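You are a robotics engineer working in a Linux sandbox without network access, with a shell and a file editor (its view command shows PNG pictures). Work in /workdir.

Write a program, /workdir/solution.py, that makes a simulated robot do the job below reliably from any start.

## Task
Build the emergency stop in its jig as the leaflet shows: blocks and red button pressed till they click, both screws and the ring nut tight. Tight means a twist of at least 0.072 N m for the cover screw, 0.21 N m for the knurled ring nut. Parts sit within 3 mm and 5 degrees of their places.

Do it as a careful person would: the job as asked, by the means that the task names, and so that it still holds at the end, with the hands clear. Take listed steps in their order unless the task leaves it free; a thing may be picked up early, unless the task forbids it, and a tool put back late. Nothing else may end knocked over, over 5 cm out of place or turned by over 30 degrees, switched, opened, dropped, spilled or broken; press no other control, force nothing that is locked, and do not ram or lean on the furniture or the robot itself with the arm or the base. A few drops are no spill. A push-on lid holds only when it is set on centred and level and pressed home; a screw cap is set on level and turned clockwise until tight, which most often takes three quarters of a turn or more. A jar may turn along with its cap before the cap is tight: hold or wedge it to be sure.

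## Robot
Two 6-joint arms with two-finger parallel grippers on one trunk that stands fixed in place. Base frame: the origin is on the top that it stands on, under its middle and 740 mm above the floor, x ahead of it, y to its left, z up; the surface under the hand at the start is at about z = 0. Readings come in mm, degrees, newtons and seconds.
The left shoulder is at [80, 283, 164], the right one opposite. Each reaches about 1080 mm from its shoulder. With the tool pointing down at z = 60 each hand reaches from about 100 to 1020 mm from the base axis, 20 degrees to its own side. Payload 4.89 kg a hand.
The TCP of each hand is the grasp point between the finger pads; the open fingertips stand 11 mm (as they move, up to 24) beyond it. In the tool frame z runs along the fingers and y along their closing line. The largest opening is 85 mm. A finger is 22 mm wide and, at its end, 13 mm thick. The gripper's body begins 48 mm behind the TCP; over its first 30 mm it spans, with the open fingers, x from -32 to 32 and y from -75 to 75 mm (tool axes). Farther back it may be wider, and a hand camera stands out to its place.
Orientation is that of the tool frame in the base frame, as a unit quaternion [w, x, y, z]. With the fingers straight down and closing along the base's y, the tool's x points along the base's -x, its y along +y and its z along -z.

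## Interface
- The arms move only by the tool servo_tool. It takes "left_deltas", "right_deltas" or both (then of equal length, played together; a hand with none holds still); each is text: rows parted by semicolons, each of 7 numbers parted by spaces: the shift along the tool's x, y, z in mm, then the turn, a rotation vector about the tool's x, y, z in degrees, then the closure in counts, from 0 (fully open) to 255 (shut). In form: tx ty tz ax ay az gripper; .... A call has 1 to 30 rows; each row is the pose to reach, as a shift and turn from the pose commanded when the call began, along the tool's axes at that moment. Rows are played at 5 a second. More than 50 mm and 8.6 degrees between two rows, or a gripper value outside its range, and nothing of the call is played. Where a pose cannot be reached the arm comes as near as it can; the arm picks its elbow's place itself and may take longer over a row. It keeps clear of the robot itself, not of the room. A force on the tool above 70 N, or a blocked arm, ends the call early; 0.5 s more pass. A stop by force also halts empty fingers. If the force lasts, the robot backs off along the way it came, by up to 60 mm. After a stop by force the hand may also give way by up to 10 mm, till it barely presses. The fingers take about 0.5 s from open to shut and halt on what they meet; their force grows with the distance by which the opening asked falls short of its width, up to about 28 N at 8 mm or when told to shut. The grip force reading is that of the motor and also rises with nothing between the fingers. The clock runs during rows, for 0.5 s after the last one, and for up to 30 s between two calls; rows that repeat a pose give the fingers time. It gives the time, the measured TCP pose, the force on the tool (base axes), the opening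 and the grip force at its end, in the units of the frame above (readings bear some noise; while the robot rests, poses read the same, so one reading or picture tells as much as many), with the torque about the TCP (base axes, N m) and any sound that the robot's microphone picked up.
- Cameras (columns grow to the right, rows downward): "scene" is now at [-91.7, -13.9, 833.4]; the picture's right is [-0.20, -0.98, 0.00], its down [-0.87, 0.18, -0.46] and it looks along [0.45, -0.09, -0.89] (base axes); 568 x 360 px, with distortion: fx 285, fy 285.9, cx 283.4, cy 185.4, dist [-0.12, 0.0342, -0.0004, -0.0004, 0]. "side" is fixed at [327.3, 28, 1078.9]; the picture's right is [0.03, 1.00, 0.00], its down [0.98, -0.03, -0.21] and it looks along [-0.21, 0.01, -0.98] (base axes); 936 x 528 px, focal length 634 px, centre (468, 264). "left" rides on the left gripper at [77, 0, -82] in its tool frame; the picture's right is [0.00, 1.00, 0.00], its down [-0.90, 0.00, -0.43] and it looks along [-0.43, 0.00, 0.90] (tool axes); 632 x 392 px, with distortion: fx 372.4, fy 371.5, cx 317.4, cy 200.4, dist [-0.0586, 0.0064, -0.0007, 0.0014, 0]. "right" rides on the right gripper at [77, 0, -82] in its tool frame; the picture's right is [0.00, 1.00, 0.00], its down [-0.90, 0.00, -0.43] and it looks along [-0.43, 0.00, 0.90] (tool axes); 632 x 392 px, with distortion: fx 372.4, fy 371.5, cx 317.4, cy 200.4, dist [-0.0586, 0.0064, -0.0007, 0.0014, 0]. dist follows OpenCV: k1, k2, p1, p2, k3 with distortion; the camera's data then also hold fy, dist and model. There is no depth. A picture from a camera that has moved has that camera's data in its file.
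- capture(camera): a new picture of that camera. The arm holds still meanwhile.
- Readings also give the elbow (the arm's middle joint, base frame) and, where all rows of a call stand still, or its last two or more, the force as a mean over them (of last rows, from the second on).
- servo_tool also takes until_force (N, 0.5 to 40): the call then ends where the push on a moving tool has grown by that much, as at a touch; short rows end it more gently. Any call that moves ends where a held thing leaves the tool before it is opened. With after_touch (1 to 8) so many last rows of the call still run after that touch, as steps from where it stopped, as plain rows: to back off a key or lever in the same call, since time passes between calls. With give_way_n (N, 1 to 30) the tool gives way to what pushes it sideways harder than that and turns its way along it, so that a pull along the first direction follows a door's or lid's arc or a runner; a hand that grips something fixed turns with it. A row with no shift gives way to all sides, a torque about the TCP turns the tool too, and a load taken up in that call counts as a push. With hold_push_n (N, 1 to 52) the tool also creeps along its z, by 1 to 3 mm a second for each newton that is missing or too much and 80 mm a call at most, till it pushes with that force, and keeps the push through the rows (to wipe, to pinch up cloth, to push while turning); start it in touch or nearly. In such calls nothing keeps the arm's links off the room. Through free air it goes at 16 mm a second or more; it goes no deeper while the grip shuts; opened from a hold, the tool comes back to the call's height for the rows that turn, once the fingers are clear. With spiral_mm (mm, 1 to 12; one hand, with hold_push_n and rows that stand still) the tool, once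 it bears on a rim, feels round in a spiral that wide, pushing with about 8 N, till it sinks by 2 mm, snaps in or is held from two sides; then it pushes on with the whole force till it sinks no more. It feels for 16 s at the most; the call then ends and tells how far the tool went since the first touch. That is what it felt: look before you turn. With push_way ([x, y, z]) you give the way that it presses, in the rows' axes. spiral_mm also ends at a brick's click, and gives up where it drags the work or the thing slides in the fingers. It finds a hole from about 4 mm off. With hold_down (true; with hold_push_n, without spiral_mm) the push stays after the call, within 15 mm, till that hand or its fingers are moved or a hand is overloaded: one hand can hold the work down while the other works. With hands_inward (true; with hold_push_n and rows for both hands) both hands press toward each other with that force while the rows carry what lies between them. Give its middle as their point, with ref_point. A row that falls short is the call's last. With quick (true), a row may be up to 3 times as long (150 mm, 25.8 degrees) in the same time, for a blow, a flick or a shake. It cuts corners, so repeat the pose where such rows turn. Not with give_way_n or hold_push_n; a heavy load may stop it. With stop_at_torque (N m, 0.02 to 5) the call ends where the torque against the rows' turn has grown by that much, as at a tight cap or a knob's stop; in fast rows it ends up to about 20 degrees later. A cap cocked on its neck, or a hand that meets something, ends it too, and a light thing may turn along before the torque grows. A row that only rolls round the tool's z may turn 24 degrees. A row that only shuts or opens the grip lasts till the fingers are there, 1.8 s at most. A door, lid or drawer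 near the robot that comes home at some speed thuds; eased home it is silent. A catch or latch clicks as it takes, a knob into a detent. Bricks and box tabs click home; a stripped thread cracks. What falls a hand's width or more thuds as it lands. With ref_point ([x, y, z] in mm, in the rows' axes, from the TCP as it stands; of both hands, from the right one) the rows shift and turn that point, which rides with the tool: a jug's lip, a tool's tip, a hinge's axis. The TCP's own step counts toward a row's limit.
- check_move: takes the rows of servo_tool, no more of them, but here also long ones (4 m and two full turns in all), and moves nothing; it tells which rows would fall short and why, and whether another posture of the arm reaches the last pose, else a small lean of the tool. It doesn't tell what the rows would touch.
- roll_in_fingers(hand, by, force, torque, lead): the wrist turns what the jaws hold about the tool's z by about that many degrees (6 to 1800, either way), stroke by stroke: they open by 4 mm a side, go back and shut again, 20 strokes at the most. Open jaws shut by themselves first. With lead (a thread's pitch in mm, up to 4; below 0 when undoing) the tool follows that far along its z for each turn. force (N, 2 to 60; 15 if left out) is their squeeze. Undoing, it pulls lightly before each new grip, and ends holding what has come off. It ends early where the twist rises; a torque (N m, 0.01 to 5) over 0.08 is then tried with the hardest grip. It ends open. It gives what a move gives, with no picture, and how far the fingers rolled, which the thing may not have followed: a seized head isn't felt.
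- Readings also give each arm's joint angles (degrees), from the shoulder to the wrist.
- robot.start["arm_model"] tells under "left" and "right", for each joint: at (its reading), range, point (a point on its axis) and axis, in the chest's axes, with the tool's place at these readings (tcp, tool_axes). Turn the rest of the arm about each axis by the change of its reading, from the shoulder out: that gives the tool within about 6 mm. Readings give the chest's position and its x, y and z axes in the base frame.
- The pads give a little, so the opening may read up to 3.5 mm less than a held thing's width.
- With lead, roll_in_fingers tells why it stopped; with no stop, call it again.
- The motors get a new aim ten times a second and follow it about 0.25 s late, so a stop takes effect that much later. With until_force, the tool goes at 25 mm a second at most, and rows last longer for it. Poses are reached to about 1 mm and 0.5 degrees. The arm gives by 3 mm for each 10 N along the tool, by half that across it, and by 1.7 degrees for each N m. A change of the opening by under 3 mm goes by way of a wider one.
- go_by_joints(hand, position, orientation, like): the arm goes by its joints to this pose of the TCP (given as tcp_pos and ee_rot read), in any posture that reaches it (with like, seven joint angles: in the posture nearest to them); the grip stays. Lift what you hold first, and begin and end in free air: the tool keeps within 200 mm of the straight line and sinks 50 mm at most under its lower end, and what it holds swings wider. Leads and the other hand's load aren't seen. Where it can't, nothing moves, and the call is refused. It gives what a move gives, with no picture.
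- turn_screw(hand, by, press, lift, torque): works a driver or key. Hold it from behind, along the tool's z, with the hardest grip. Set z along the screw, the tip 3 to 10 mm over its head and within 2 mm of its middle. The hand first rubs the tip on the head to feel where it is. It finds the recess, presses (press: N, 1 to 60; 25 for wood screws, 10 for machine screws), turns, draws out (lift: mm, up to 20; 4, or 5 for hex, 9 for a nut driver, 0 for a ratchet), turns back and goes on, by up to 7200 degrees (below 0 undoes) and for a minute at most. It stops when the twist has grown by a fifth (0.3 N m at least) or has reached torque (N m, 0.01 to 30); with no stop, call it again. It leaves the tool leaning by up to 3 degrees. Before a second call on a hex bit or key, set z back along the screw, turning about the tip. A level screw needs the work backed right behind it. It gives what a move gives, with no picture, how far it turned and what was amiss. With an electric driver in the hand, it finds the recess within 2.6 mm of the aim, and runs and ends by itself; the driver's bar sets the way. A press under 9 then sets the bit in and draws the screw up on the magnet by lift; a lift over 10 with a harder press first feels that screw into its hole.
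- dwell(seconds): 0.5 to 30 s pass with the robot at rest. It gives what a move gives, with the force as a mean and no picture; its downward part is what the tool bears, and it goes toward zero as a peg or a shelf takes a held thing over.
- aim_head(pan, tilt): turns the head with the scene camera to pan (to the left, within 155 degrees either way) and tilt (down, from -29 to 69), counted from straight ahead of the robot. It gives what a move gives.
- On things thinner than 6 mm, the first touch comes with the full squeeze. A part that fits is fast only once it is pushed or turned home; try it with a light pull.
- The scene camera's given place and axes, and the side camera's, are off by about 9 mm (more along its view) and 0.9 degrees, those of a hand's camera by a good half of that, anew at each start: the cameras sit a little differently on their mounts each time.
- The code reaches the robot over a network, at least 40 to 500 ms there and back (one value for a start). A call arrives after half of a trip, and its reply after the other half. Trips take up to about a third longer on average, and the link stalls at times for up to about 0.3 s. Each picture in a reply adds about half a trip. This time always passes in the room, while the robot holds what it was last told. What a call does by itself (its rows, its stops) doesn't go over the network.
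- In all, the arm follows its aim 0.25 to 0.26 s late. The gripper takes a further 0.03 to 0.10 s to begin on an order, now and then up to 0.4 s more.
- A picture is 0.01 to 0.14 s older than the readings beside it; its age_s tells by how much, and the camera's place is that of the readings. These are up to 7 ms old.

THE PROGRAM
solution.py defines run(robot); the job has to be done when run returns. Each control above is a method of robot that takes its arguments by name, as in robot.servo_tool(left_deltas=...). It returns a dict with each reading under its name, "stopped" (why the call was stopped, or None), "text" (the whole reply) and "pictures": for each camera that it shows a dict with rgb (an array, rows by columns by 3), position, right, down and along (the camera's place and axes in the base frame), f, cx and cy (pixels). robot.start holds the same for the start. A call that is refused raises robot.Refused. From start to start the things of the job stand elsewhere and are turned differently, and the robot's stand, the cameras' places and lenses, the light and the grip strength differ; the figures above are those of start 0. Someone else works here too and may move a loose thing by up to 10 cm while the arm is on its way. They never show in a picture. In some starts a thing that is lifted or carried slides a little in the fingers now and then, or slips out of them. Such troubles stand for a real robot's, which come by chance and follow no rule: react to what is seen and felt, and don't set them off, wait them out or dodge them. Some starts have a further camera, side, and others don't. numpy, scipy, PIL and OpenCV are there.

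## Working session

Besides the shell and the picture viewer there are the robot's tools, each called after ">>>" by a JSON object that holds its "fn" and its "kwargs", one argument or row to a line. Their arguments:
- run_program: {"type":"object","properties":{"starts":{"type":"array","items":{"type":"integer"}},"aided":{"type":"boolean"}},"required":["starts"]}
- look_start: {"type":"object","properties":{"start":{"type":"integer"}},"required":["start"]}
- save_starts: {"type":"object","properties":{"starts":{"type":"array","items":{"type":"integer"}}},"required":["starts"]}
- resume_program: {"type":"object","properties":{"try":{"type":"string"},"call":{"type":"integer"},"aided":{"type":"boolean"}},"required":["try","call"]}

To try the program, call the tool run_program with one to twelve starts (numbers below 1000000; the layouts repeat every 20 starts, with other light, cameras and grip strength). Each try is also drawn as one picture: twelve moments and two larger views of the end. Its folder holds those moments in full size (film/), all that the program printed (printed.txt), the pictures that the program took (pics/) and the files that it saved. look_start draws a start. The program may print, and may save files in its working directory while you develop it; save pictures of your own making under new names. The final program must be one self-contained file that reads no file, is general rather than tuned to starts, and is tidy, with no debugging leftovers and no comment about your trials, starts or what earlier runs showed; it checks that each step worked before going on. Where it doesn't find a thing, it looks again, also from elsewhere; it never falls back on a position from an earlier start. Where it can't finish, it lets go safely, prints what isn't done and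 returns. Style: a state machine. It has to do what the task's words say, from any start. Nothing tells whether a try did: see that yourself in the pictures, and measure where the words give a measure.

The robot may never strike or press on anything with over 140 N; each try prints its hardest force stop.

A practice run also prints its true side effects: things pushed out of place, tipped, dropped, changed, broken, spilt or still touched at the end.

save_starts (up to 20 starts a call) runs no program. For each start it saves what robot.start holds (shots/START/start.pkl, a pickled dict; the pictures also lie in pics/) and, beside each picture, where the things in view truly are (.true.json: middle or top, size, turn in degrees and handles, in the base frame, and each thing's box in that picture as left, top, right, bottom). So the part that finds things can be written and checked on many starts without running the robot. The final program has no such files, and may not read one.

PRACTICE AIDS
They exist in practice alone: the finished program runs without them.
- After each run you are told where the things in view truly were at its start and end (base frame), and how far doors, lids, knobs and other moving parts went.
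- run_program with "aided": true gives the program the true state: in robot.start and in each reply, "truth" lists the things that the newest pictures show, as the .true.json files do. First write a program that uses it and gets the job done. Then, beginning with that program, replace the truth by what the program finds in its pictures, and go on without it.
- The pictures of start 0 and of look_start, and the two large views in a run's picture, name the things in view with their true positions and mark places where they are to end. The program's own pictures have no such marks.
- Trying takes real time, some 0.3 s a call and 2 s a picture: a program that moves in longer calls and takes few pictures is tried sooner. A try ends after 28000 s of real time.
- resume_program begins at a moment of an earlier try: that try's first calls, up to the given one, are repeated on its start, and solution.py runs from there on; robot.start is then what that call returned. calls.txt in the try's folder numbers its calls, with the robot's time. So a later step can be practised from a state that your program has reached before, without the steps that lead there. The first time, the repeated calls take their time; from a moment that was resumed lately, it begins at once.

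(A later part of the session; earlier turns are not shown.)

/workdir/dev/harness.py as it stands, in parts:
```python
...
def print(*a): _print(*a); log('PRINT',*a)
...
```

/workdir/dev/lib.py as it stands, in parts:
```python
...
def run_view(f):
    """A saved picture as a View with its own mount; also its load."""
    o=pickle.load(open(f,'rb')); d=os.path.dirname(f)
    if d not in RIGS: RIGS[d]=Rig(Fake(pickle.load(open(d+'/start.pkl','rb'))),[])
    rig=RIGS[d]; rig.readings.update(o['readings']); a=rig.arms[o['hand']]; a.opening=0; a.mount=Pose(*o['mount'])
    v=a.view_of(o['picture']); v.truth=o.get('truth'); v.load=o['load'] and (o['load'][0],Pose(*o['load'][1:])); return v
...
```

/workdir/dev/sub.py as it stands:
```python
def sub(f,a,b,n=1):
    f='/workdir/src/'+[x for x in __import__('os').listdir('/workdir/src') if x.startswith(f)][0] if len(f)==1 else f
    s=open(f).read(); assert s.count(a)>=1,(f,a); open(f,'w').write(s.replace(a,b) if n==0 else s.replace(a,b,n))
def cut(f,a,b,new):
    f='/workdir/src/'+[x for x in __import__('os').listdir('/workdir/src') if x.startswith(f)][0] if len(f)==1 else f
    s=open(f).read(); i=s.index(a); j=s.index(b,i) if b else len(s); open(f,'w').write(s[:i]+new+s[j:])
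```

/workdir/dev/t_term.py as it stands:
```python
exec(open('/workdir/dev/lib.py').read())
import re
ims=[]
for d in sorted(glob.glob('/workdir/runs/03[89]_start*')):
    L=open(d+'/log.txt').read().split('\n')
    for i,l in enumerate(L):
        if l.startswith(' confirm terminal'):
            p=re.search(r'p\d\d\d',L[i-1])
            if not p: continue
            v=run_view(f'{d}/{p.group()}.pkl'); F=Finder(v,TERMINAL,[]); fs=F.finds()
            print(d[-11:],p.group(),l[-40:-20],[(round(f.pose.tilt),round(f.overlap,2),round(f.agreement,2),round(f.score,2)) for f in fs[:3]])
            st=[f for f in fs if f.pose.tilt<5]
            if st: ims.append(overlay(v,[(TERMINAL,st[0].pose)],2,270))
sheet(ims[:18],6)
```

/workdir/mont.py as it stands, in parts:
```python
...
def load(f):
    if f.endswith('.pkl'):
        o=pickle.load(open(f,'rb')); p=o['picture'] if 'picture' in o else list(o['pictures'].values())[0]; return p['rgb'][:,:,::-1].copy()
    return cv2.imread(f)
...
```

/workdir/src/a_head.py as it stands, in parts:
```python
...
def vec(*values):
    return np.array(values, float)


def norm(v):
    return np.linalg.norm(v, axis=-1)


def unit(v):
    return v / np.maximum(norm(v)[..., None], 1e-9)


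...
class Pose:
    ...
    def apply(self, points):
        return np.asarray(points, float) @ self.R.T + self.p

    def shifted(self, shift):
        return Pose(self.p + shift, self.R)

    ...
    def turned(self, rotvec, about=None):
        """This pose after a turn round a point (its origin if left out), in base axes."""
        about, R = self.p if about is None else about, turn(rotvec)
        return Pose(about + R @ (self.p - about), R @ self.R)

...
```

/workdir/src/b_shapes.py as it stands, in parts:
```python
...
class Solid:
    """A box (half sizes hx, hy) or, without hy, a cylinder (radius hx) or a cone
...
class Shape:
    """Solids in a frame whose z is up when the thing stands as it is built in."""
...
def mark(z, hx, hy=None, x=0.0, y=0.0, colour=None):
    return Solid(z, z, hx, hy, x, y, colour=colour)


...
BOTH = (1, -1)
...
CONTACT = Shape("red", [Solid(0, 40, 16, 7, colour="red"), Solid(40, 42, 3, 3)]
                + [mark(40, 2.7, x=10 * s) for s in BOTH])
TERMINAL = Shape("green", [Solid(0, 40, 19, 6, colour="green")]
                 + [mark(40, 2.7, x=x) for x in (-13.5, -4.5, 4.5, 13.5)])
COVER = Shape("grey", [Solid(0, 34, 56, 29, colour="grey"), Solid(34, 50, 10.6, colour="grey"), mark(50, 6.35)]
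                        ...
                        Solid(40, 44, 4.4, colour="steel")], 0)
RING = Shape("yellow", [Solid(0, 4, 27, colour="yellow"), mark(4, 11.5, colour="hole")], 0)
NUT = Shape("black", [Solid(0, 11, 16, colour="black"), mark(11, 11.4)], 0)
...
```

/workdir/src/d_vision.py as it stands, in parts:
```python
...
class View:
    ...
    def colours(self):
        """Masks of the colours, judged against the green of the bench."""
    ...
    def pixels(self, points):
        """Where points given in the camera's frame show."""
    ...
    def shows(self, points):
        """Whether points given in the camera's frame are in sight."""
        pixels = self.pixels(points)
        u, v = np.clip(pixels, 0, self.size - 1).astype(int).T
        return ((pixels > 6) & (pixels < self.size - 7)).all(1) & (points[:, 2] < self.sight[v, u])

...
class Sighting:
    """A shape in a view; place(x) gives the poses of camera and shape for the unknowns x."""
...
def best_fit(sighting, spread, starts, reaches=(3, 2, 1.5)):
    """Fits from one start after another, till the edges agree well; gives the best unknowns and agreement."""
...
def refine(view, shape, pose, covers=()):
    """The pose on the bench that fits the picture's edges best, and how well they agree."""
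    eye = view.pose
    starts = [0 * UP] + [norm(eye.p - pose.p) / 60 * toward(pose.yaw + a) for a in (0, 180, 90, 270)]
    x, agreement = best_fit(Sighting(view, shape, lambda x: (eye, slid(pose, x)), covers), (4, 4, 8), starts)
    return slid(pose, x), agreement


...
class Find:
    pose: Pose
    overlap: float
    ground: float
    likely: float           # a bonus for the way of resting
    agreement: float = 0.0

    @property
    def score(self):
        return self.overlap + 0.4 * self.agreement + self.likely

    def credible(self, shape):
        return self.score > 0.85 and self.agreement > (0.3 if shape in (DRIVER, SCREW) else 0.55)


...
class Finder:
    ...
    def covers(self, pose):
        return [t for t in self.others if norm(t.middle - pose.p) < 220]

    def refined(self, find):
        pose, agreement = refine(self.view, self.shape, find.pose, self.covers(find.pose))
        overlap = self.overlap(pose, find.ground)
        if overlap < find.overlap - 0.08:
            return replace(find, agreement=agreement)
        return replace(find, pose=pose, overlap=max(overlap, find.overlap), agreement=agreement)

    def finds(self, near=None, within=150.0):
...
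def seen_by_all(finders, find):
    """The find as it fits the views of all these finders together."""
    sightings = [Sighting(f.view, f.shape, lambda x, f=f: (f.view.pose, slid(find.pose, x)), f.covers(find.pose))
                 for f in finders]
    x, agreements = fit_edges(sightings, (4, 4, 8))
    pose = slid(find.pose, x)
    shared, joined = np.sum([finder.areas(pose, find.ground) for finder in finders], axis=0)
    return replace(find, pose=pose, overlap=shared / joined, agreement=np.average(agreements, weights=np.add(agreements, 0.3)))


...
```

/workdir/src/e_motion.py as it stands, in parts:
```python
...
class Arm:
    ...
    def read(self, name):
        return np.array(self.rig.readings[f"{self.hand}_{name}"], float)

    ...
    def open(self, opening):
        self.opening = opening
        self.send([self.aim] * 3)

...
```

View /workdir/v/a.png

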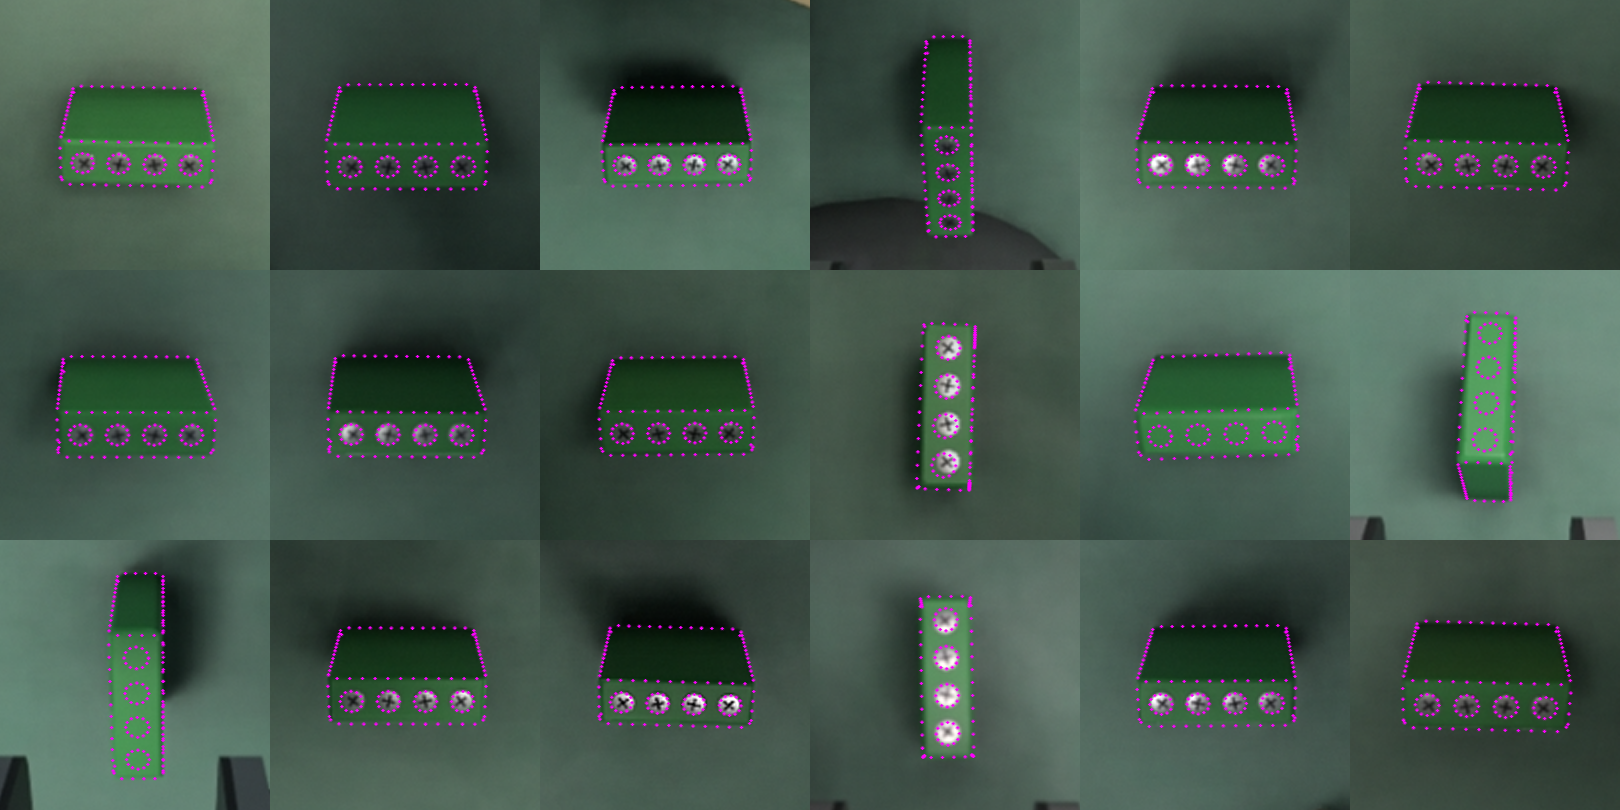

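```bash
cd /workdir && export OMP_NUM_THREADS=1 OPENBLAS_NUM_THREADS=1; grep -n '"hole"' src/*.py; python3 - <<'E'
exec(open('/workdir/dev/sub.py').read())
sub('b','[mark(40, 2.7, x=10 * s) for s in BOTH]','[mark(40, 2.7, x=10 * s, colour="steel") for s in BOTH]')
sub('b','[mark(40, 2.7, x=x) for x in','[mark(40, 2.7, x=x, colour="steel") for x in')
sub('b','mark(4, 11.5, colour="hole")','mark(4, 11.5)')
sub('d','''    agreement: float = 0.0

    @property
    def score(self):
        return self.overlap + 0.4 * self.agreement + self.likely
''','''    agreement: float = 0.0
    heads: list = ()        # for each screw head of the shape that should show: whether it does

    @property
    def score(self):
        return self.overlap + 0.4 * self.agreement + self.likely + 0.3 * (np.mean(self.heads or 0.5) - 0.5)
''')
sub('d','''    def refined(self, find):
        pose, agreement = refine(self.view, self.shape, find.pose, self.covers(find.pose))
        overlap = self.overlap(pose, find.ground)
        if overlap < find.overlap - 0.08:
            return replace(find, agreement=agreement)
        return replace(find, pose=pose, overlap=max(overlap, find.overlap), agreement=agreement)
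''','''    def heads(self, pose):
        """For each screw head on the shape that is near and faces the camera: whether another colour shows there."""
        points = [s.middle for s in self.shape.solids if s.flat and s.colour == "steel"]
        seen = self.to_camera @ pose
        points = seen.apply(np.reshape(points, (-1, 3)))
        points = points[self.view.shows(points) & (norm(points) < 290) & (unit(points) @ seen.R[:, 2] < -0.4)]
        u, v = np.round(self.view.pixels(points)).astype(int).T
        return list(~self.view.colours[self.shape.colour][v, u])

    def refined(self, find):
        pose, agreement = refine(self.view, self.shape, find.pose, self.covers(find.pose))
        overlap = self.overlap(pose, find.ground)
        if overlap >= find.overlap - 0.08:
            find = replace(find, pose=pose, overlap=max(overlap, find.overlap))
        return replace(find, agreement=agreement, heads=self.heads(find.pose))
''')
sub('d','''    return replace(find, pose=pose, overlap=shared / joined, agreement=np.average(agreements, weights=np.add(agreements, 0.3)))''',
'''    return replace(find, pose=pose, overlap=shared / joined, heads=[h for f in finders for h in f.heads(pose)],
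                   agreement=np.average(agreements, weights=np.add(agreements, 0.3)))''')
E
python3 dev/t_term.py | cut -c1-140; for k in contact terminal cover legend nut button screwdriver; do echo == $k; python3 dev/t_held.py $k '03[89]_*' > /tmp/h_$k.txt; wc -l < /tmp/h_$k.txt; python3 - <<E
import re,numpy as np
for l in open('/tmp/h_$k.txt'):
    v=[np.array(x.split(),float) for x in re.findall(r'\[([^\]]*)\]',l)]
    if np.linalg.norm(v[1])>1.9 or np.linalg.norm(v[2])>2.2: print(l.strip())
E
done
```

```text
src/b_shapes.py:184:RING = Shape("yellow", [Solid(0, 4, 27, colour="yellow"), mark(4, 11.5, colour="hole")], 0)
/038_start0 p022 266.  20.] y94.0 t0  [(0, 0.97, 0.77, np.float64(1.43)), (0, 0.97, 0.77, np.float64(1.43)), (180, 0.97, 0.73, np.float64(1.
/038_start1 p022 253.  20.] y35.0 t0  [(0, 0.96, 0.73, np.float64(1.41)), (0, 0.96, 0.73, np.float64(1.41)), (90, 0.96, 0.75, np.float64(1.2
/038_start2 p022 3.  20.] y-158.0 t0  [(0, 0.91, 0.84, np.float64(1.4)), (0, 0.91, 0.84, np.float64(1.4)), (180, 0.91, 0.83, np.float64(1.19
/038_start3 p028 2.  20.] y-158.0 t0  [(0, 0.91, 0.85, np.float64(1.4)), (0, 0.91, 0.85, np.float64(1.4)), (90, 0.91, 0.87, np.float64(1.2))
/038_start3 p030 -39.  20.] y90.0 t0  [(0, 0.98, 0.78, np.float64(1.45)), (0, 0.98, 0.78, np.float64(1.45)), (180, 0.98, 0.77, np.float64(1.
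/038_start4 p022 96.  20.] y166.0 t0  [(0, 0.97, 0.78, np.float64(1.43)), (0, 0.97, 0.78, np.float64(1.43)), (180, 0.97, 0.76, np.float64(1.
/038_start6 p022 .  -1.  20.] y-77.0  [(0, 0.98, 0.63, np.float64(1.38)), (0, 0.98, 0.63, np.float64(1.38)), (90, 0.96, 0.71, np.float64(1.1
/038_start6 p024  5.  20.] y-82.0 t0  [(0, 0.97, 0.89, np.float64(1.48)), (0, 0.97, 0.89, np.float64(1.48)), (180, 0.97, 0.89, np.float64(1.
039_start10 p022 95.  20.] y-63.0 t0  [(0, 0.97, 0.87, np.float64(1.47)), (0, 0.97, 0.87, np.float64(1.47)), (180, 0.97, 0.87, np.float64(1.
039_start11 p022 .   20.] y-163.0 t0  [(0, 0.85, 0.5, np.float64(1.2)), (0, 0.85, 0.5, np.float64(1.2)), (180, 0.85, 0.71, np.float64(1.09))
039_start11 p029    20.] y-90.0 t180  [(180, 0.98, 0.79, np.float64(1.25)), (180, 0.98, 0.79, np.float64(1.25)), (90, 0.96, 0.71, np.float64
039_start11 p030 78.   20.] y-90.0 t1 [(180, 0.96, 0.85, np.float64(1.25)), (180, 0.96, 0.85, np.float64(1.25)), (90, 0.94, 0.81, np.float64
039_start11 p035 0.   19.] y44.0 t90  [(180, 0.87, 0.87, np.float64(1.17)), (180, 0.87, 0.87, np.float64(1.17)), (90, 0.86, 0.84, np.float64
039_start12 p022 1.  20.] y-178.0 t0  [(0, 0.97, 0.79, np.float64(1.44)), (0, 0.97, 0.79, np.float64(1.44)), (180, 0.97, 0.71, np.float64(1.
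039_start13 p022 185.  20.] y37.0 t0  [(0, 0.87, 0.82, np.float64(1.35)), (0, 0.87, 0.82, np.float64(1.35)), (180, 0.86, 0.83, np.float64(1.
039_start14 p022 59.  20.] y-56.0 t0  [(0, 0.89, 0.58, np.float64(1.28)), (0, 0.89, 0.58, np.float64(1.28)), (180, 0.89, 0.47, np.float64(1.
039_start14 p023 59.  20.] y-56.0 t0  [(0, 0.98, 0.8, np.float64(1.45)), (0, 0.98, 0.8, np.float64(1.45)), (180, 0.98, 0.77, np.float64(1.24
039_start15 p022 47.  20.] y173.0 t0  [(0, 0.97, 0.81, np.float64(1.45)), (0, 0.97, 0.81, np.float64(1.45)), (180, 0.97, 0.81, np.float64(1.
039_start16 p027 8.  97.  20.] y54.0  [(0, 0.87, 0.78, np.float64(1.33)), (0, 0.87, 0.78, np.float64(1.33)), (180, 0.87, 0.73, np.float64(1.
039_start17 p030 8.   20.] y117.0 t0  [(0, 0.97, 0.74, np.float64(1.41)), (0, 0.97, 0.74, np.float64(1.41)), (180, 0.97, 0.76, np.float64(1.
/039_start5 p022 287.  20.] y73.0 t0  [(0, 0.97, 0.83, np.float64(1.45)), (0, 0.97, 0.83, np.float64(1.45)), (180, 0.97, 0.81, np.float64(1.
/039_start7 p022 84.  20.] y-68.0 t0  [(0, 0.97, 0.63, np.float64(1.37)), (0, 0.97, 0.63, np.float64(1.37)), (90, 0.96, 0.77, np.float64(1.2
/039_start8 p022 6.   20.] y136.0 t0  [(0, 0.97, 0.6, np.float64(1.36)), (0, 0.97, 0.6, np.float64(1.36)), (180, 0.97, 0.54, np.float64(1.13
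/039_start8 p023 6.   20.] y136.0 t0  [(0, 0.98, 0.68, np.float64(1.4)), (0, 0.98, 0.68, np.float64(1.4)), (90, 0.95, 0.72, np.float64(1.19)
/039_start9 p023 257.  20.] y60.0 t0  [(0, 0.86, 0.79, np.float64(1.33)), (0, 0.86, 0.79, np.float64(1.33)), (180, 0.86, 0.74, np.float64(1.
== contact
37
/038_start6/p017 r at [ 0.   0.6 53.5] err(tool) [-0.8 -0.  -0.3] prior err [-0.9 -0.2 -4.6] a0.77 0.1s
039_start13/p020 r at [ 0.1 -0.1 49.7] err(tool) [-0.6  0.  -1.2] prior err [-0.7 -0.  -2.6] a0.75 0.0s
/039_start8/p020 l at [-0.4  0.1 53.4] err(tool) [-0.5  0.1  0.3] prior err [ 0.  -0.2 -4.3] a0.76 0.2s
== terminal
30
039_start11/p027 r at [-2.  -0.2 49.9] err(tool) [-1.5 -0.8  1.4] prior err [-1.5 -0.8  1.5] a0.50 0.6s
039_start13/p023 r at [-3.9  0.1 51.5] err(tool) [-1.3  0.9  0.2] prior err [-1.   0.8 -3.5] a0.76 0.1s
039_start17/p031 l at [ 1.2 -0.2 50. ] err(tool) [ 0.1 -0.1  2.3] prior err [ 0.4 -0.   0.6] a0.71 0.1s
== cover
15
/038_start6/p028 r at [ 0.2  0.1 34.8] err(tool) [-0.3  0.2  0.1] prior err [-0.4  0.3 -2.5] a0.71 0.1s
039_start10/p026 r at [ 0.1 -0.  37.2] err(tool) [-0.2  0.6 -0.5] prior err [-0.4  0.7 -5.6] a0.74 0.1s
039_start13/p031 r at [-0.5  0.2 36.3] err(tool) [ 0.3  0.1 -0.4] prior err [ 0.4 -0.1 -4.7] a0.71 0.1s
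== legend
13
== nut
14
/038_start6/p047 l at [-0.3  0.2 23.7] err(tool) [-0.8 -0.1  0.6] prior err [-0.2 -0.3  2.9] a0.82 0.1s
== button
12
== screwdriver
71
/038_start0/p034 r at [  4.3   1.  184.9] err(tool) [ 2.6 -0.2  2.7] prior err [-0.4 -0.5 -0.1] a0.62 0.9s
/038_start0/p035 r at [  4.5   0.8 184.5] err(tool) [ 3.5 -0.3  2.1] prior err [ 3.2 -0.2  2.5] a0.59 0.9s
/038_start0/p036 r at [  3.8   0.3 183.8] err(tool) [3.6 0.1 1.7] prior err [3.6 0.3 2.4] a0.63 0.3s
/038_start0/p037 r at [  4.9   0.3 179.1] err(tool) [ 4.9  0.2 -2.7] prior err [3.6 0.2 2.1] a0.72 0.1s
/038_start0/p038 l at [138.8  -0.1  15.5] err(tool) [1.5 0.3 3.5] prior err [1.8 0.4 4.8] a0.50 1.1s
/038_start1/p033 l at [-139.1    0.9   27.2] err(tool) [-5.1  0.   5.4] prior err [-5.5 -0.1  0.8] a0.44 0.9s
/038_start1/p034 r at [ -2.8   0.8 182.9] err(tool) [ 4.2 -0.4  5.1] prior err [ 5.6 -0.9  5.3] a0.51 0.9s
/038_start1/p035 r at [ -5.    0.1 183.1] err(tool) [3.3 0.3 4.9] prior err [3.6 0.5 4.6] a0.59 0.9s
/038_start1/p036 r at [ -1.6   0.5 177.5] err(tool) [ 5.1 -0.  -0.7] prior err [ 2.6 -0.1  4.9] a0.64 0.9s
/038_start1/p037 r at [ -2.   0. 177.] err(tool) [ 5.6  0.2 -0.8] prior err [ 5.5  0.4 -0.2] a0.65 1.0s
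/038_start1/p038 l at [-136.2    0.1   19.2] err(tool) [-0.4 -0.4  2.4] prior err [-0.9 -0.2  3.2] a0.54 1.0s
/038_start4/p033 l at [-138.2    0.3   23.9] err(tool) [-2.8  0.4  4.8] prior err [-3.8  0.3  1.9] a0.50 0.8s
/038_start4/p034 r at [ -0.5   0.5 181.2] err(tool) [3.8 0.3 3. ] prior err [ 4.  -0.3  3.3] a0.57 0.8s
/038_start4/p035 r at [ -1.5   0.4 181.1] err(tool) [3.5 0.7 3.1] prior err [3.9 0.6 3.2] a0.51 0.7s
/038_start4/p036 l at [-137.4    1.7   19.1] err(tool) [-1.  -0.1  2.8] prior err [-1.4 -0.6  1.7] a0.47 0.9s
/038_start6/p038 r at [  7.8   1.3 183.9] err(tool) [3.5 0.6 1.4] prior err [-0.3  0.4 -0.3] a0.58 0.8s
/038_start6/p039 r at [  7.8   1.2 184.1] err(tool) [ 3.8 -0.3  0.7] prior err [ 3.9 -0.3  0.6] a0.56 0.9s
/038_start6/p040 r at [  8.    1.  184.1] err(tool) [2.7 0.1 1.4] prior err [2.4 0.1 1.3] a0.54 0.9s
/038_start6/p041 l at [139.7  -0.7  17.1] err(tool) [ 4.9 -0.5 -1. ] prior err [ 5.2 -0.3 -0.8] a0.32 0.9s
039_start10/p033 l at [139.7  -0.6  18. ] err(tool) [ 1.2 -0.2  2.1] prior err [1.2 0.1 1.4] a0.47 1.1s
039_start10/p034 r at [  2.8   0.2 181. ] err(tool) [ 3.5 -0.4  1.2] prior err [ 1.3 -0.3  1.5] a0.55 1.1s
039_start10/p035 r at [  2.3   0.9 180.6] err(tool) [ 3.5 -0.5  0.8] prior err [ 3.5 -0.8  1.1] a0.65 1.1s
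039_start10/p036 r at [  1.7   0.5 180.4] err(tool) [ 3.7 -0.6  0.2] prior err [ 3.9 -0.4  0.5] a0.63 0.5s
039_start10/p037 r at [  0.7  -0.6 180. ] err(tool) [ 4.5 -0.5  0.8] prior err [ 5.  -0.1  1.2] a0.59 0.9s
039_start10/p038 l at [139.1   0.2  17.8] err(tool) [ 2.1 -0.5  1.8] prior err [ 2.8 -0.6  1.8] a0.43 0.7s
039_start12/p034 r at [  8.3  -0.3 178.7] err(tool) [ 5.6 -0.3 -1.6] prior err [ 1.  -0.2  1. ] a0.68 1.1s
039_start12/p035 r at [  7.3  -0.2 178.5] err(tool) [ 5.  -0.6 -1.4] prior err [ 4.9 -0.6 -1.2] a0.66 1.1s
039_start12/p036 r at [  7.5   0.1 178. ] err(tool) [ 5.4 -0.7 -2.9] prior err [ 5.1 -0.8 -2.4] a0.69 0.2s
039_start12/p037 r at [  8.9   0.3 177.3] err(tool) [ 5.4 -0.6 -3.1] prior err [ 4.7 -0.7 -2.4] a0.61 1.1s
039_start12/p038 l at [139.    0.6  16.6] err(tool) [1.8 0.1 2.3] prior err [1.9 0.1 2.3] a0.43 1.1s
039_start13/p039 r at [  3.6   0.1 181.5] err(tool) [ 3.8  0.3 -1. ] prior err [ 1.2  0.  -1.2] a0.55 1.1s
039_start13/p040 r at [  4.8   0.2 181.3] err(tool) [ 5.2  0.3 -1.4] prior err [ 3.9  0.4 -1.2] a0.71 0.2s
039_start13/p041 r at [  6.2   0.8 180.9] err(tool) [ 5.5  0.4 -2. ] prior err [ 4.8  0.3 -1.5] a0.72 0.0s
039_start13/p042 r at [  7.1   1.1 180.6] err(tool) [ 5.6  0.6 -1.5] prior err [ 5.2  0.5 -1.3] a0.72 0.0s
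039_start13/p043 r at [ 11.5   1.6 182.9] err(tool) [ 4.7  1.1 -3.7] prior err [ 1.5  0.8 -6. ] a0.68 1.1s
039_start13/p044 l at [139.8   1.6  19.6] err(tool) [-1.3 -1.   2.4] prior err [-2.2 -1.2  3.3] a0.47 0.7s
039_start15/p033 l at [-138.8    1.1   25.7] err(tool) [-4.4  0.1  4.4] prior err [-5.3 -0.4  1. ] a0.43 0.8s
039_start15/p034 r at [ -1.3   0.8 176.1] err(tool) [ 4.6 -0.3 -1.1] prior err [ 4.2 -0.8  4.7] a0.64 0.9s
039_start15/p035 r at [ -0.6   0.9 175.6] err(tool) [ 5.1 -0.4 -1.3] prior err [ 4.4 -0.4 -0.8] a0.65 0.8s
039_start15/p036 r at [  0.5   1.  175.3] err(tool) [ 5.5 -0.2 -1.1] prior err [ 4.9 -0.3 -0.9] a0.70 0.0s
039_start15/p037 r at [  1.4   0.5 175. ] err(tool) [ 5.1 -0.2 -1.9] prior err [ 4.8 -0.  -1.6] a0.59 0.8s
039_start15/p038 l at [-137.7    1.3   24.4] err(tool) [0.7 0.2 2.2] prior err [-0.2  0.1  4.3] a0.48 0.8s
039_start17/p042 r at [  0.8  -0.8 188.6] err(tool) [ 1.  -0.1  6.3] prior err [ 0.5  0.2 -0.1] a0.52 1.1s
039_start17/p043 r at [  0.5  -0.8 188.5] err(tool) [ 1.8 -0.3  6.3] prior err [ 1.9 -0.3  6.4] a0.49 1.0s
039_start17/p044 r at [  1.5  -0.8 188.3] err(tool) [ 2.5 -0.2  5.8] prior err [ 1.8 -0.   6.1] a0.58 1.0s
039_start17/p045 r at [ -0.9  -1.3 188.7] err(tool) [ 1.4 -0.   6.4] prior err [2.2 0.1 6. ] a0.60 1.0s
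039_start17/p046 l at [136.8   1.   33.3] err(tool) [ 1.7 -0.3  1.5] prior err [ 2.8 -0.4  3.2] a0.45 1.1s
/039_start5/p034 r at [  3.7  -0.  181.9] err(tool) [ 2.8 -0.3 -0.1] prior err [-0.  -0.5 -0.2] a0.48 0.7s
/039_start5/p035 r at [  6.9   0.3 181.3] err(tool) [ 4.1 -0.5 -1.2] prior err [ 2.2 -0.5 -0.7] a0.56 1.0s
/039_start5/p036 r at [  6.1  -0.1 179.2] err(tool) [ 5.5 -0.2 -2.9] prior err [ 5.   0.1 -0.7] a0.72 0.1s
/039_start5/p037 r at [  1.6   0.9 180.4] err(tool) [ 3.9 -0.4 -1.3] prior err [ 5.2 -0.8 -2.5] a0.71 0.8s
/039_start5/p038 l at [139.6  -0.2  16.7] err(tool) [ 0.5 -0.1  0.4] prior err [ 0.8 -0.2  2.7] a0.52 1.2s
/039_start7/p035 r at [  3.4  -0.5 180.9] err(tool) [ 3.8 -0.5  0.6] prior err [ 1.3 -0.3  0.9] a0.57 1.1s
/039_start7/p036 r at [  3.9  -0.4 181.3] err(tool) [ 4.4 -0.5  0.9] prior err [ 3.8 -0.6  0.5] a0.64 1.0s
/039_start7/p037 r at [  2.7  -1.  180.4] err(tool) [ 4.8 -0.1 -0. ] prior err [5.  0.1 0.9] a0.72 0.1s
/039_start7/p038 r at [  3.4  -0.8 180.2] err(tool) [ 4.2  0.3 -1. ] prior err [ 3.8  0.2 -0.8] a0.69 0.1s
/039_start7/p039 r at [  2.7  -0.1 180. ] err(tool) [ 5.4 -0.5  0.4] prior err [ 5.8 -0.8  0.6] a0.57 1.0s
/039_start7/p040 l at [139.1  -1.4  12.1] err(tool) [ 1.2  0.  -1.3] prior err [2.3 0.6 3.2] a0.44 1.1s
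/039_start9/p034 l at [-140.4    0.5   17.7] err(tool) [-5.2 -1.2  0.8] prior err [-5.2 -1.4  0.9] a0.26 1.1s
/039_start9/p035 r at [  2.7   0.9 180.8] err(tool) [ 3.1 -1.3  3.9] prior err [ 1.6 -1.8  4.9] a0.47 1.1s
/039_start9/p036 r at [  3.6   2.2 180.3] err(tool) [ 3.4 -0.4  4.1] prior err [ 2.8 -0.8  4.6] a0.58 1.0s
/039_start9/p037 r at [  6.1   1.6 176. ] err(tool) [ 4.6 -0.8 -0.6] prior err [ 2.9 -0.5  3.6] a0.67 1.0s
/039_start9/p038 r at [  5.9   0.9 175.9] err(tool) [ 5.1 -0.5 -0.2] prior err [ 5.1 -0.2 -0.1] a0.57 1.0s
/039_start9/p039 l at [-139.    -0.9   16.3] err(tool) [ 1.1 -0.1  2. ] prior err [0.2 0.4 3.3] a0.39 1.0s
```

```bash
cd /workdir && export OMP_NUM_THREADS=1 OPENBLAS_NUM_THREADS=1; cat > dev/t_screwfit.py <<'E'
exec(open('/workdir/dev/lib.py').read())
V=[]
for d in sorted(glob.glob('/workdir/runs/03[89]_start*')):
    last=None
    for f in sorted(glob.glob(d+'/p*.pkl')):
        o=pickle.load(open(f,'rb')); name=o['load'] and o['load'][0]
        if name and name.endswith(' screw') and name!=last: V.append(run_view(f))
        last=name
print(len(V))
def score(rs=2.4,rh=4.4,z0=40,z1=44,rt=None,rr=None,tip=1.2,rtip=None):
    S=Shape('steel',[Solid(0,tip,1.2,drawn=False),Solid(tip,z0,rs),Solid(z0,z1,rh,top=rt)]+([mark(z1,rr)] if rr else []),0)
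    A=[];X=[]
    for v in V:
        pose=v.load[1]
        s=Sighting(v,S,lambda x:(v.arm.mount,pose.turned(3.5*x[3:6],vec(0,0,15)).shifted(x[:3])))
        x,a=best_fit(s,(0.5,0.3,0.5,0.3,0.3,0.15),[np.zeros(6)]); A.append(a); X.append(pose.turned(3.5*x[3:6],vec(0,0,15)).shifted(x[:3]).p-pose.p)
    return round(np.mean(A),3),round(np.min(A),2),np.mean(X,0),np.std(X,0)
print(score())
for k in [dict(rs=2.25),dict(rs=2.1),dict(rh=4.0),dict(rh=3.8),dict(rh=4.2),dict(rh=4.0,rs=2.25),dict(rh=4.0,rs=2.25,z0=39),dict(rh=4.0,rs=2.25,z1=43.3),dict(rh=4.0,rs=2.25,rr=3.2),dict(rh=4.0,rs=2.25,tip=0.3),dict(rh=4.4,rt=3.8,rs=2.25)]: print(k,score(**k))
E
python3 dev/t_screwfit.py
```

```text
28
(np.float64(0.718), np.float64(0.52), array([-0.29, -0.26,  0.07]), array([0.48, 0.44, 0.21]))
{'rs': 2.25} (np.float64(0.714), np.float64(0.48), array([-0.14, -0.31,  0.02]), array([0.52, 0.54, 0.23]))
{'rs': 2.1} (np.float64(0.67), np.float64(0.49), array([-0.01, -0.35,  0.04]), array([0.48, 0.59, 0.2 ]))
{'rh': 4.0} (np.float64(0.714), np.float64(0.56), array([-0.28, -0.26,  0.03]), array([0.48, 0.45, 0.24]))
{'rh': 3.8} (np.float64(0.691), np.float64(0.54), array([-0.25, -0.26, -0.02]), array([0.46, 0.44, 0.2 ]))
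{'rh': 4.2} (np.float64(0.722), np.float64(0.55), array([-0.3 , -0.26,  0.07]), array([0.47, 0.45, 0.23]))
{'rh': 4.0, 'rs': 2.25} (np.float64(0.701), np.float64(0.42), array([-0.2 , -0.32,  0.02]), array([0.45, 0.55, 0.21]))
{'rh': 4.0, 'rs': 2.25, 'z0': 39} (np.float64(0.7), np.float64(0.46), array([-0.09, -0.3 , -0.06]), array([0.53, 0.56, 0.18]))
{'rh': 4.0, 'rs': 2.25, 'z1': 43.3} (np.float64(0.69), np.float64(0.42), array([-0.1 , -0.32, -0.08]), array([0.5 , 0.55, 0.22]))
{'rh': 4.0, 'rs': 2.25, 'rr': 3.2} (np.float64(0.688), np.float64(0.43), array([-0.13, -0.32, -0.11]), array([0.4 , 0.56, 0.25]))
{'rh': 4.0, 'rs': 2.25, 'tip': 0.3} (np.float64(0.706), np.float64(0.43), array([-0.38, -0.28,  0.01]), array([0.64, 0.55, 0.23]))
{'rh': 4.4, 'rt': 3.8, 'rs': 2.25} (np.float64(0.727), np.float64(0.46), array([-0.06, -0.3 , -0.12]), array([0.5 , 0.54, 0.24]))
```

```bash
cd /workdir && python3 - <<'E'
import pickle,glob
for f in sorted(glob.glob('runs/039_start11/p0[23]*.pkl'))[3:19]:
    o=pickle.load(open(f,'rb'))
    print(f[-8:-4],o['readings']['t'],[(t['name'][:12],t['centre'],t.get('tilt')) for t in o['truth'] if 'case' in t['name'] or 'base' in t['name'] or 'contact' in t['name']])
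E
grep -E '^  #2(0[7-9]|1[0-9]|2[0-4]) ' runs/039_start11/log.txt | cut -c1-130
```

```text
p023 260.2 [('contact bloc', [220.0, -109.0, 31.0], 0), ('contact bloc', [220.0, -91.0, 31.0], 0), ('switch case', [220.0, -99.0, 20.0], 0)]
p024 301.5 [('contact bloc', [220.0, -109.0, 31.0], 0), ('contact bloc', [220.0, -91.0, 31.0], 0), ('switch case', [220.0, -99.0, 20.0], 0)]
p025 359.5 [('contact bloc', [220.0, -109.0, 31.0], 0), ('contact bloc', [220.0, -91.0, 31.0], 0), ('switch case', [220.0, -99.0, 20.0], 0)]
p026 408.1 [('contact bloc', [220.0, -109.0, 31.0], 0), ('contact bloc', [220.0, -91.0, 31.0], 0), ('switch case', [220.0, -99.0, 20.0], 0)]
p027 464.0 [('contact bloc', [220.0, -110.0, 31.0], 0), ('contact bloc', [220.0, -92.0, 31.0], 0), ('switch case', [220.0, -99.0, 20.0], 0)]
p028 543.1 [('contact bloc', [222.0, -105.0, 42.0], 14), ('contact bloc', [224.0, -87.0, 44.0], 14), ('switch case', [225.0, -93.0, 32.0], 14)]
p029 556.9 [('contact bloc', [222.0, -105.0, 42.0], 14), ('contact bloc', [224.0, -87.0, 44.0], 14), ('switch case', [225.0, -93.0, 32.0], 14)]
p030 578.4 [('contact bloc', [222.0, -105.0, 42.0], 14), ('contact bloc', [224.0, -87.0, 44.0], 14), ('switch case', [225.0, -93.0, 32.0], 14)]
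p031 597.0 [('contact bloc', [222.0, -105.0, 42.0], 14), ('contact bloc', [224.0, -87.0, 44.0], 14), ('switch case', [225.0, -93.0, 32.0], 14)]
p032 609.3 [('contact bloc', [222.0, -105.0, 42.0], 14), ('contact bloc', [224.0, -87.0, 44.0], 14), ('switch case', [225.0, -93.0, 32.0], 14)]
p033 619.2 [('contact bloc', [222.0, -105.0, 42.0], 14), ('contact bloc', [224.0, -87.0, 44.0], 14), ('switch case', [225.0, -93.0, 32.0], 14)]
p034 626.9 [('contact bloc', [222.0, -105.0, 42.0], 14), ('contact bloc', [224.0, -87.0, 44.0], 14), ('switch case', [225.0, -93.0, 32.0], 14)]
p035 642.3 [('contact bloc', [222.0, -105.0, 42.0], 14), ('contact bloc', [224.0, -87.0, 44.0], 14), ('switch case', [225.0, -93.0, 32.0], 14)]
p036 658.8 [('contact bloc', [222.0, -105.0, 42.0], 14), ('contact bloc', [224.0, -87.0, 44.0], 14), ('switch case', [225.0, -93.0, 32.0], 14)]
p037 686.5 [('contact bloc', [222.0, -105.0, 42.0], 14), ('contact bloc', [224.0, -87.0, 44.0], 14), ('switch case', [225.0, -93.0, 32.0], 14)]
p038 745.1 [('contact bloc', [220.0, -104.0, 36.0], 7), ('contact bloc', [220.0, -86.0, 40.0], 7), ('switch case', [220.0, -92.0, 27.0], 7)]
  #207 t502 servo r n7 [220.9 -71.   57.8] y90 l0.8 F[0.9 3.7 4.7] w37.8 g31 {'until_force': 24} stopped in row 7 (right hand): th
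  #208 t503 servo r n3 [221.  -71.1  67.8] y90 l0.9 F[-1.2  5.8  0.5] w37.8 g30  
  #209 t504 servo r n1 [220.  -70.9  68.7] y90 l1.0 F[ 0.5  3.5 -0.9] w37.8 g31  
  #210 t508 servo r n12 [219.4 -70.6  58. ] y90 l1.3 F[-0.7  1.1  3.4] w37.8 g30 {'until_force': 12} stopped in row 12 (right hand
  #211 t511 servo r n7 [219.6 -70.8  57.9] y90 l1.1 F[0.5 3.  3.6] w37.8 g31 {'until_force': 24} stopped in row 7 (right hand): th
  #212 t512 servo r n3 [219.9 -71.   68.9] y90 l1.0 F[-0.6  3.9  0. ] w37.8 g30  
  #213 t513 servo r n1 [220.8 -70.6  69. ] y90 l1.2 F[-2.   3.9  0. ] w37.8 g30  
  #214 t517 servo r n12 [220.9 -70.3  57.7] y90 l1.3 F[-1.7 -0.3  2.4] w37.8 g30 {'until_force': 12} stopped in row 12 (right hand
  #215 t519 servo r n7 [220.8 -70.3  57.6] y90 l1.3 F[-1.  -0.8  3.5] w37.8 g31 {'until_force': 24} stopped in row 7 (right hand):
  #216 t521 servo r n3 [220.4 -71.3  69.1] y90 l1.4 F[-0.1  0.1  0.2] w37.8 g30  
  #217 t522 servo r n1 [220.6 -69.4  69.5] y90 l0.9 F[-0.7 -0.6  0.8] w37.8 g31  
  #218 t524 servo r n12 [220.2 -68.2  63.8] y90 l0.7 F[ 0.  -0.8  1.9] w37.8 g30 {'until_force': 12} stopped in row 10 (right hand
  #219 t526 servo r n1 [219.6 -69.6  69.2] y90 l0.7 F[-0.2 -0.3  0.1] w37.8 g30  
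  #220 t527 servo r n1 [219.7 -72.   67.9] y90 l1.1 F[ 0.2 -0.1  0.3] w37.8 g30  
  #221 t530 servo r n11 [220.6 -71.4  57.9] y90 l0.3 F[-1.4  2.8  1.6] w37.8 g31 {'until_force': 12} stopped in row 11 (right hand
  #222 t532 servo r n7 [221.  -71.3  57.8] y90 l0.5 F[-1.1  3.   2.5] w37.8 g31 {'until_force': 24} stopped in row 7 (right hand):
  #223 t535 servo r n10 [222.3 -71.1 112. ] y90 l0.8 F[ 0.1 -0.6  0.4] w37.8 g30  
  #224 t541 servo r n23 [ 310.2 -261.4  101.7] y-74 l0.7 F[ 0.3  1.  -1.3] w37.8 g31  
```

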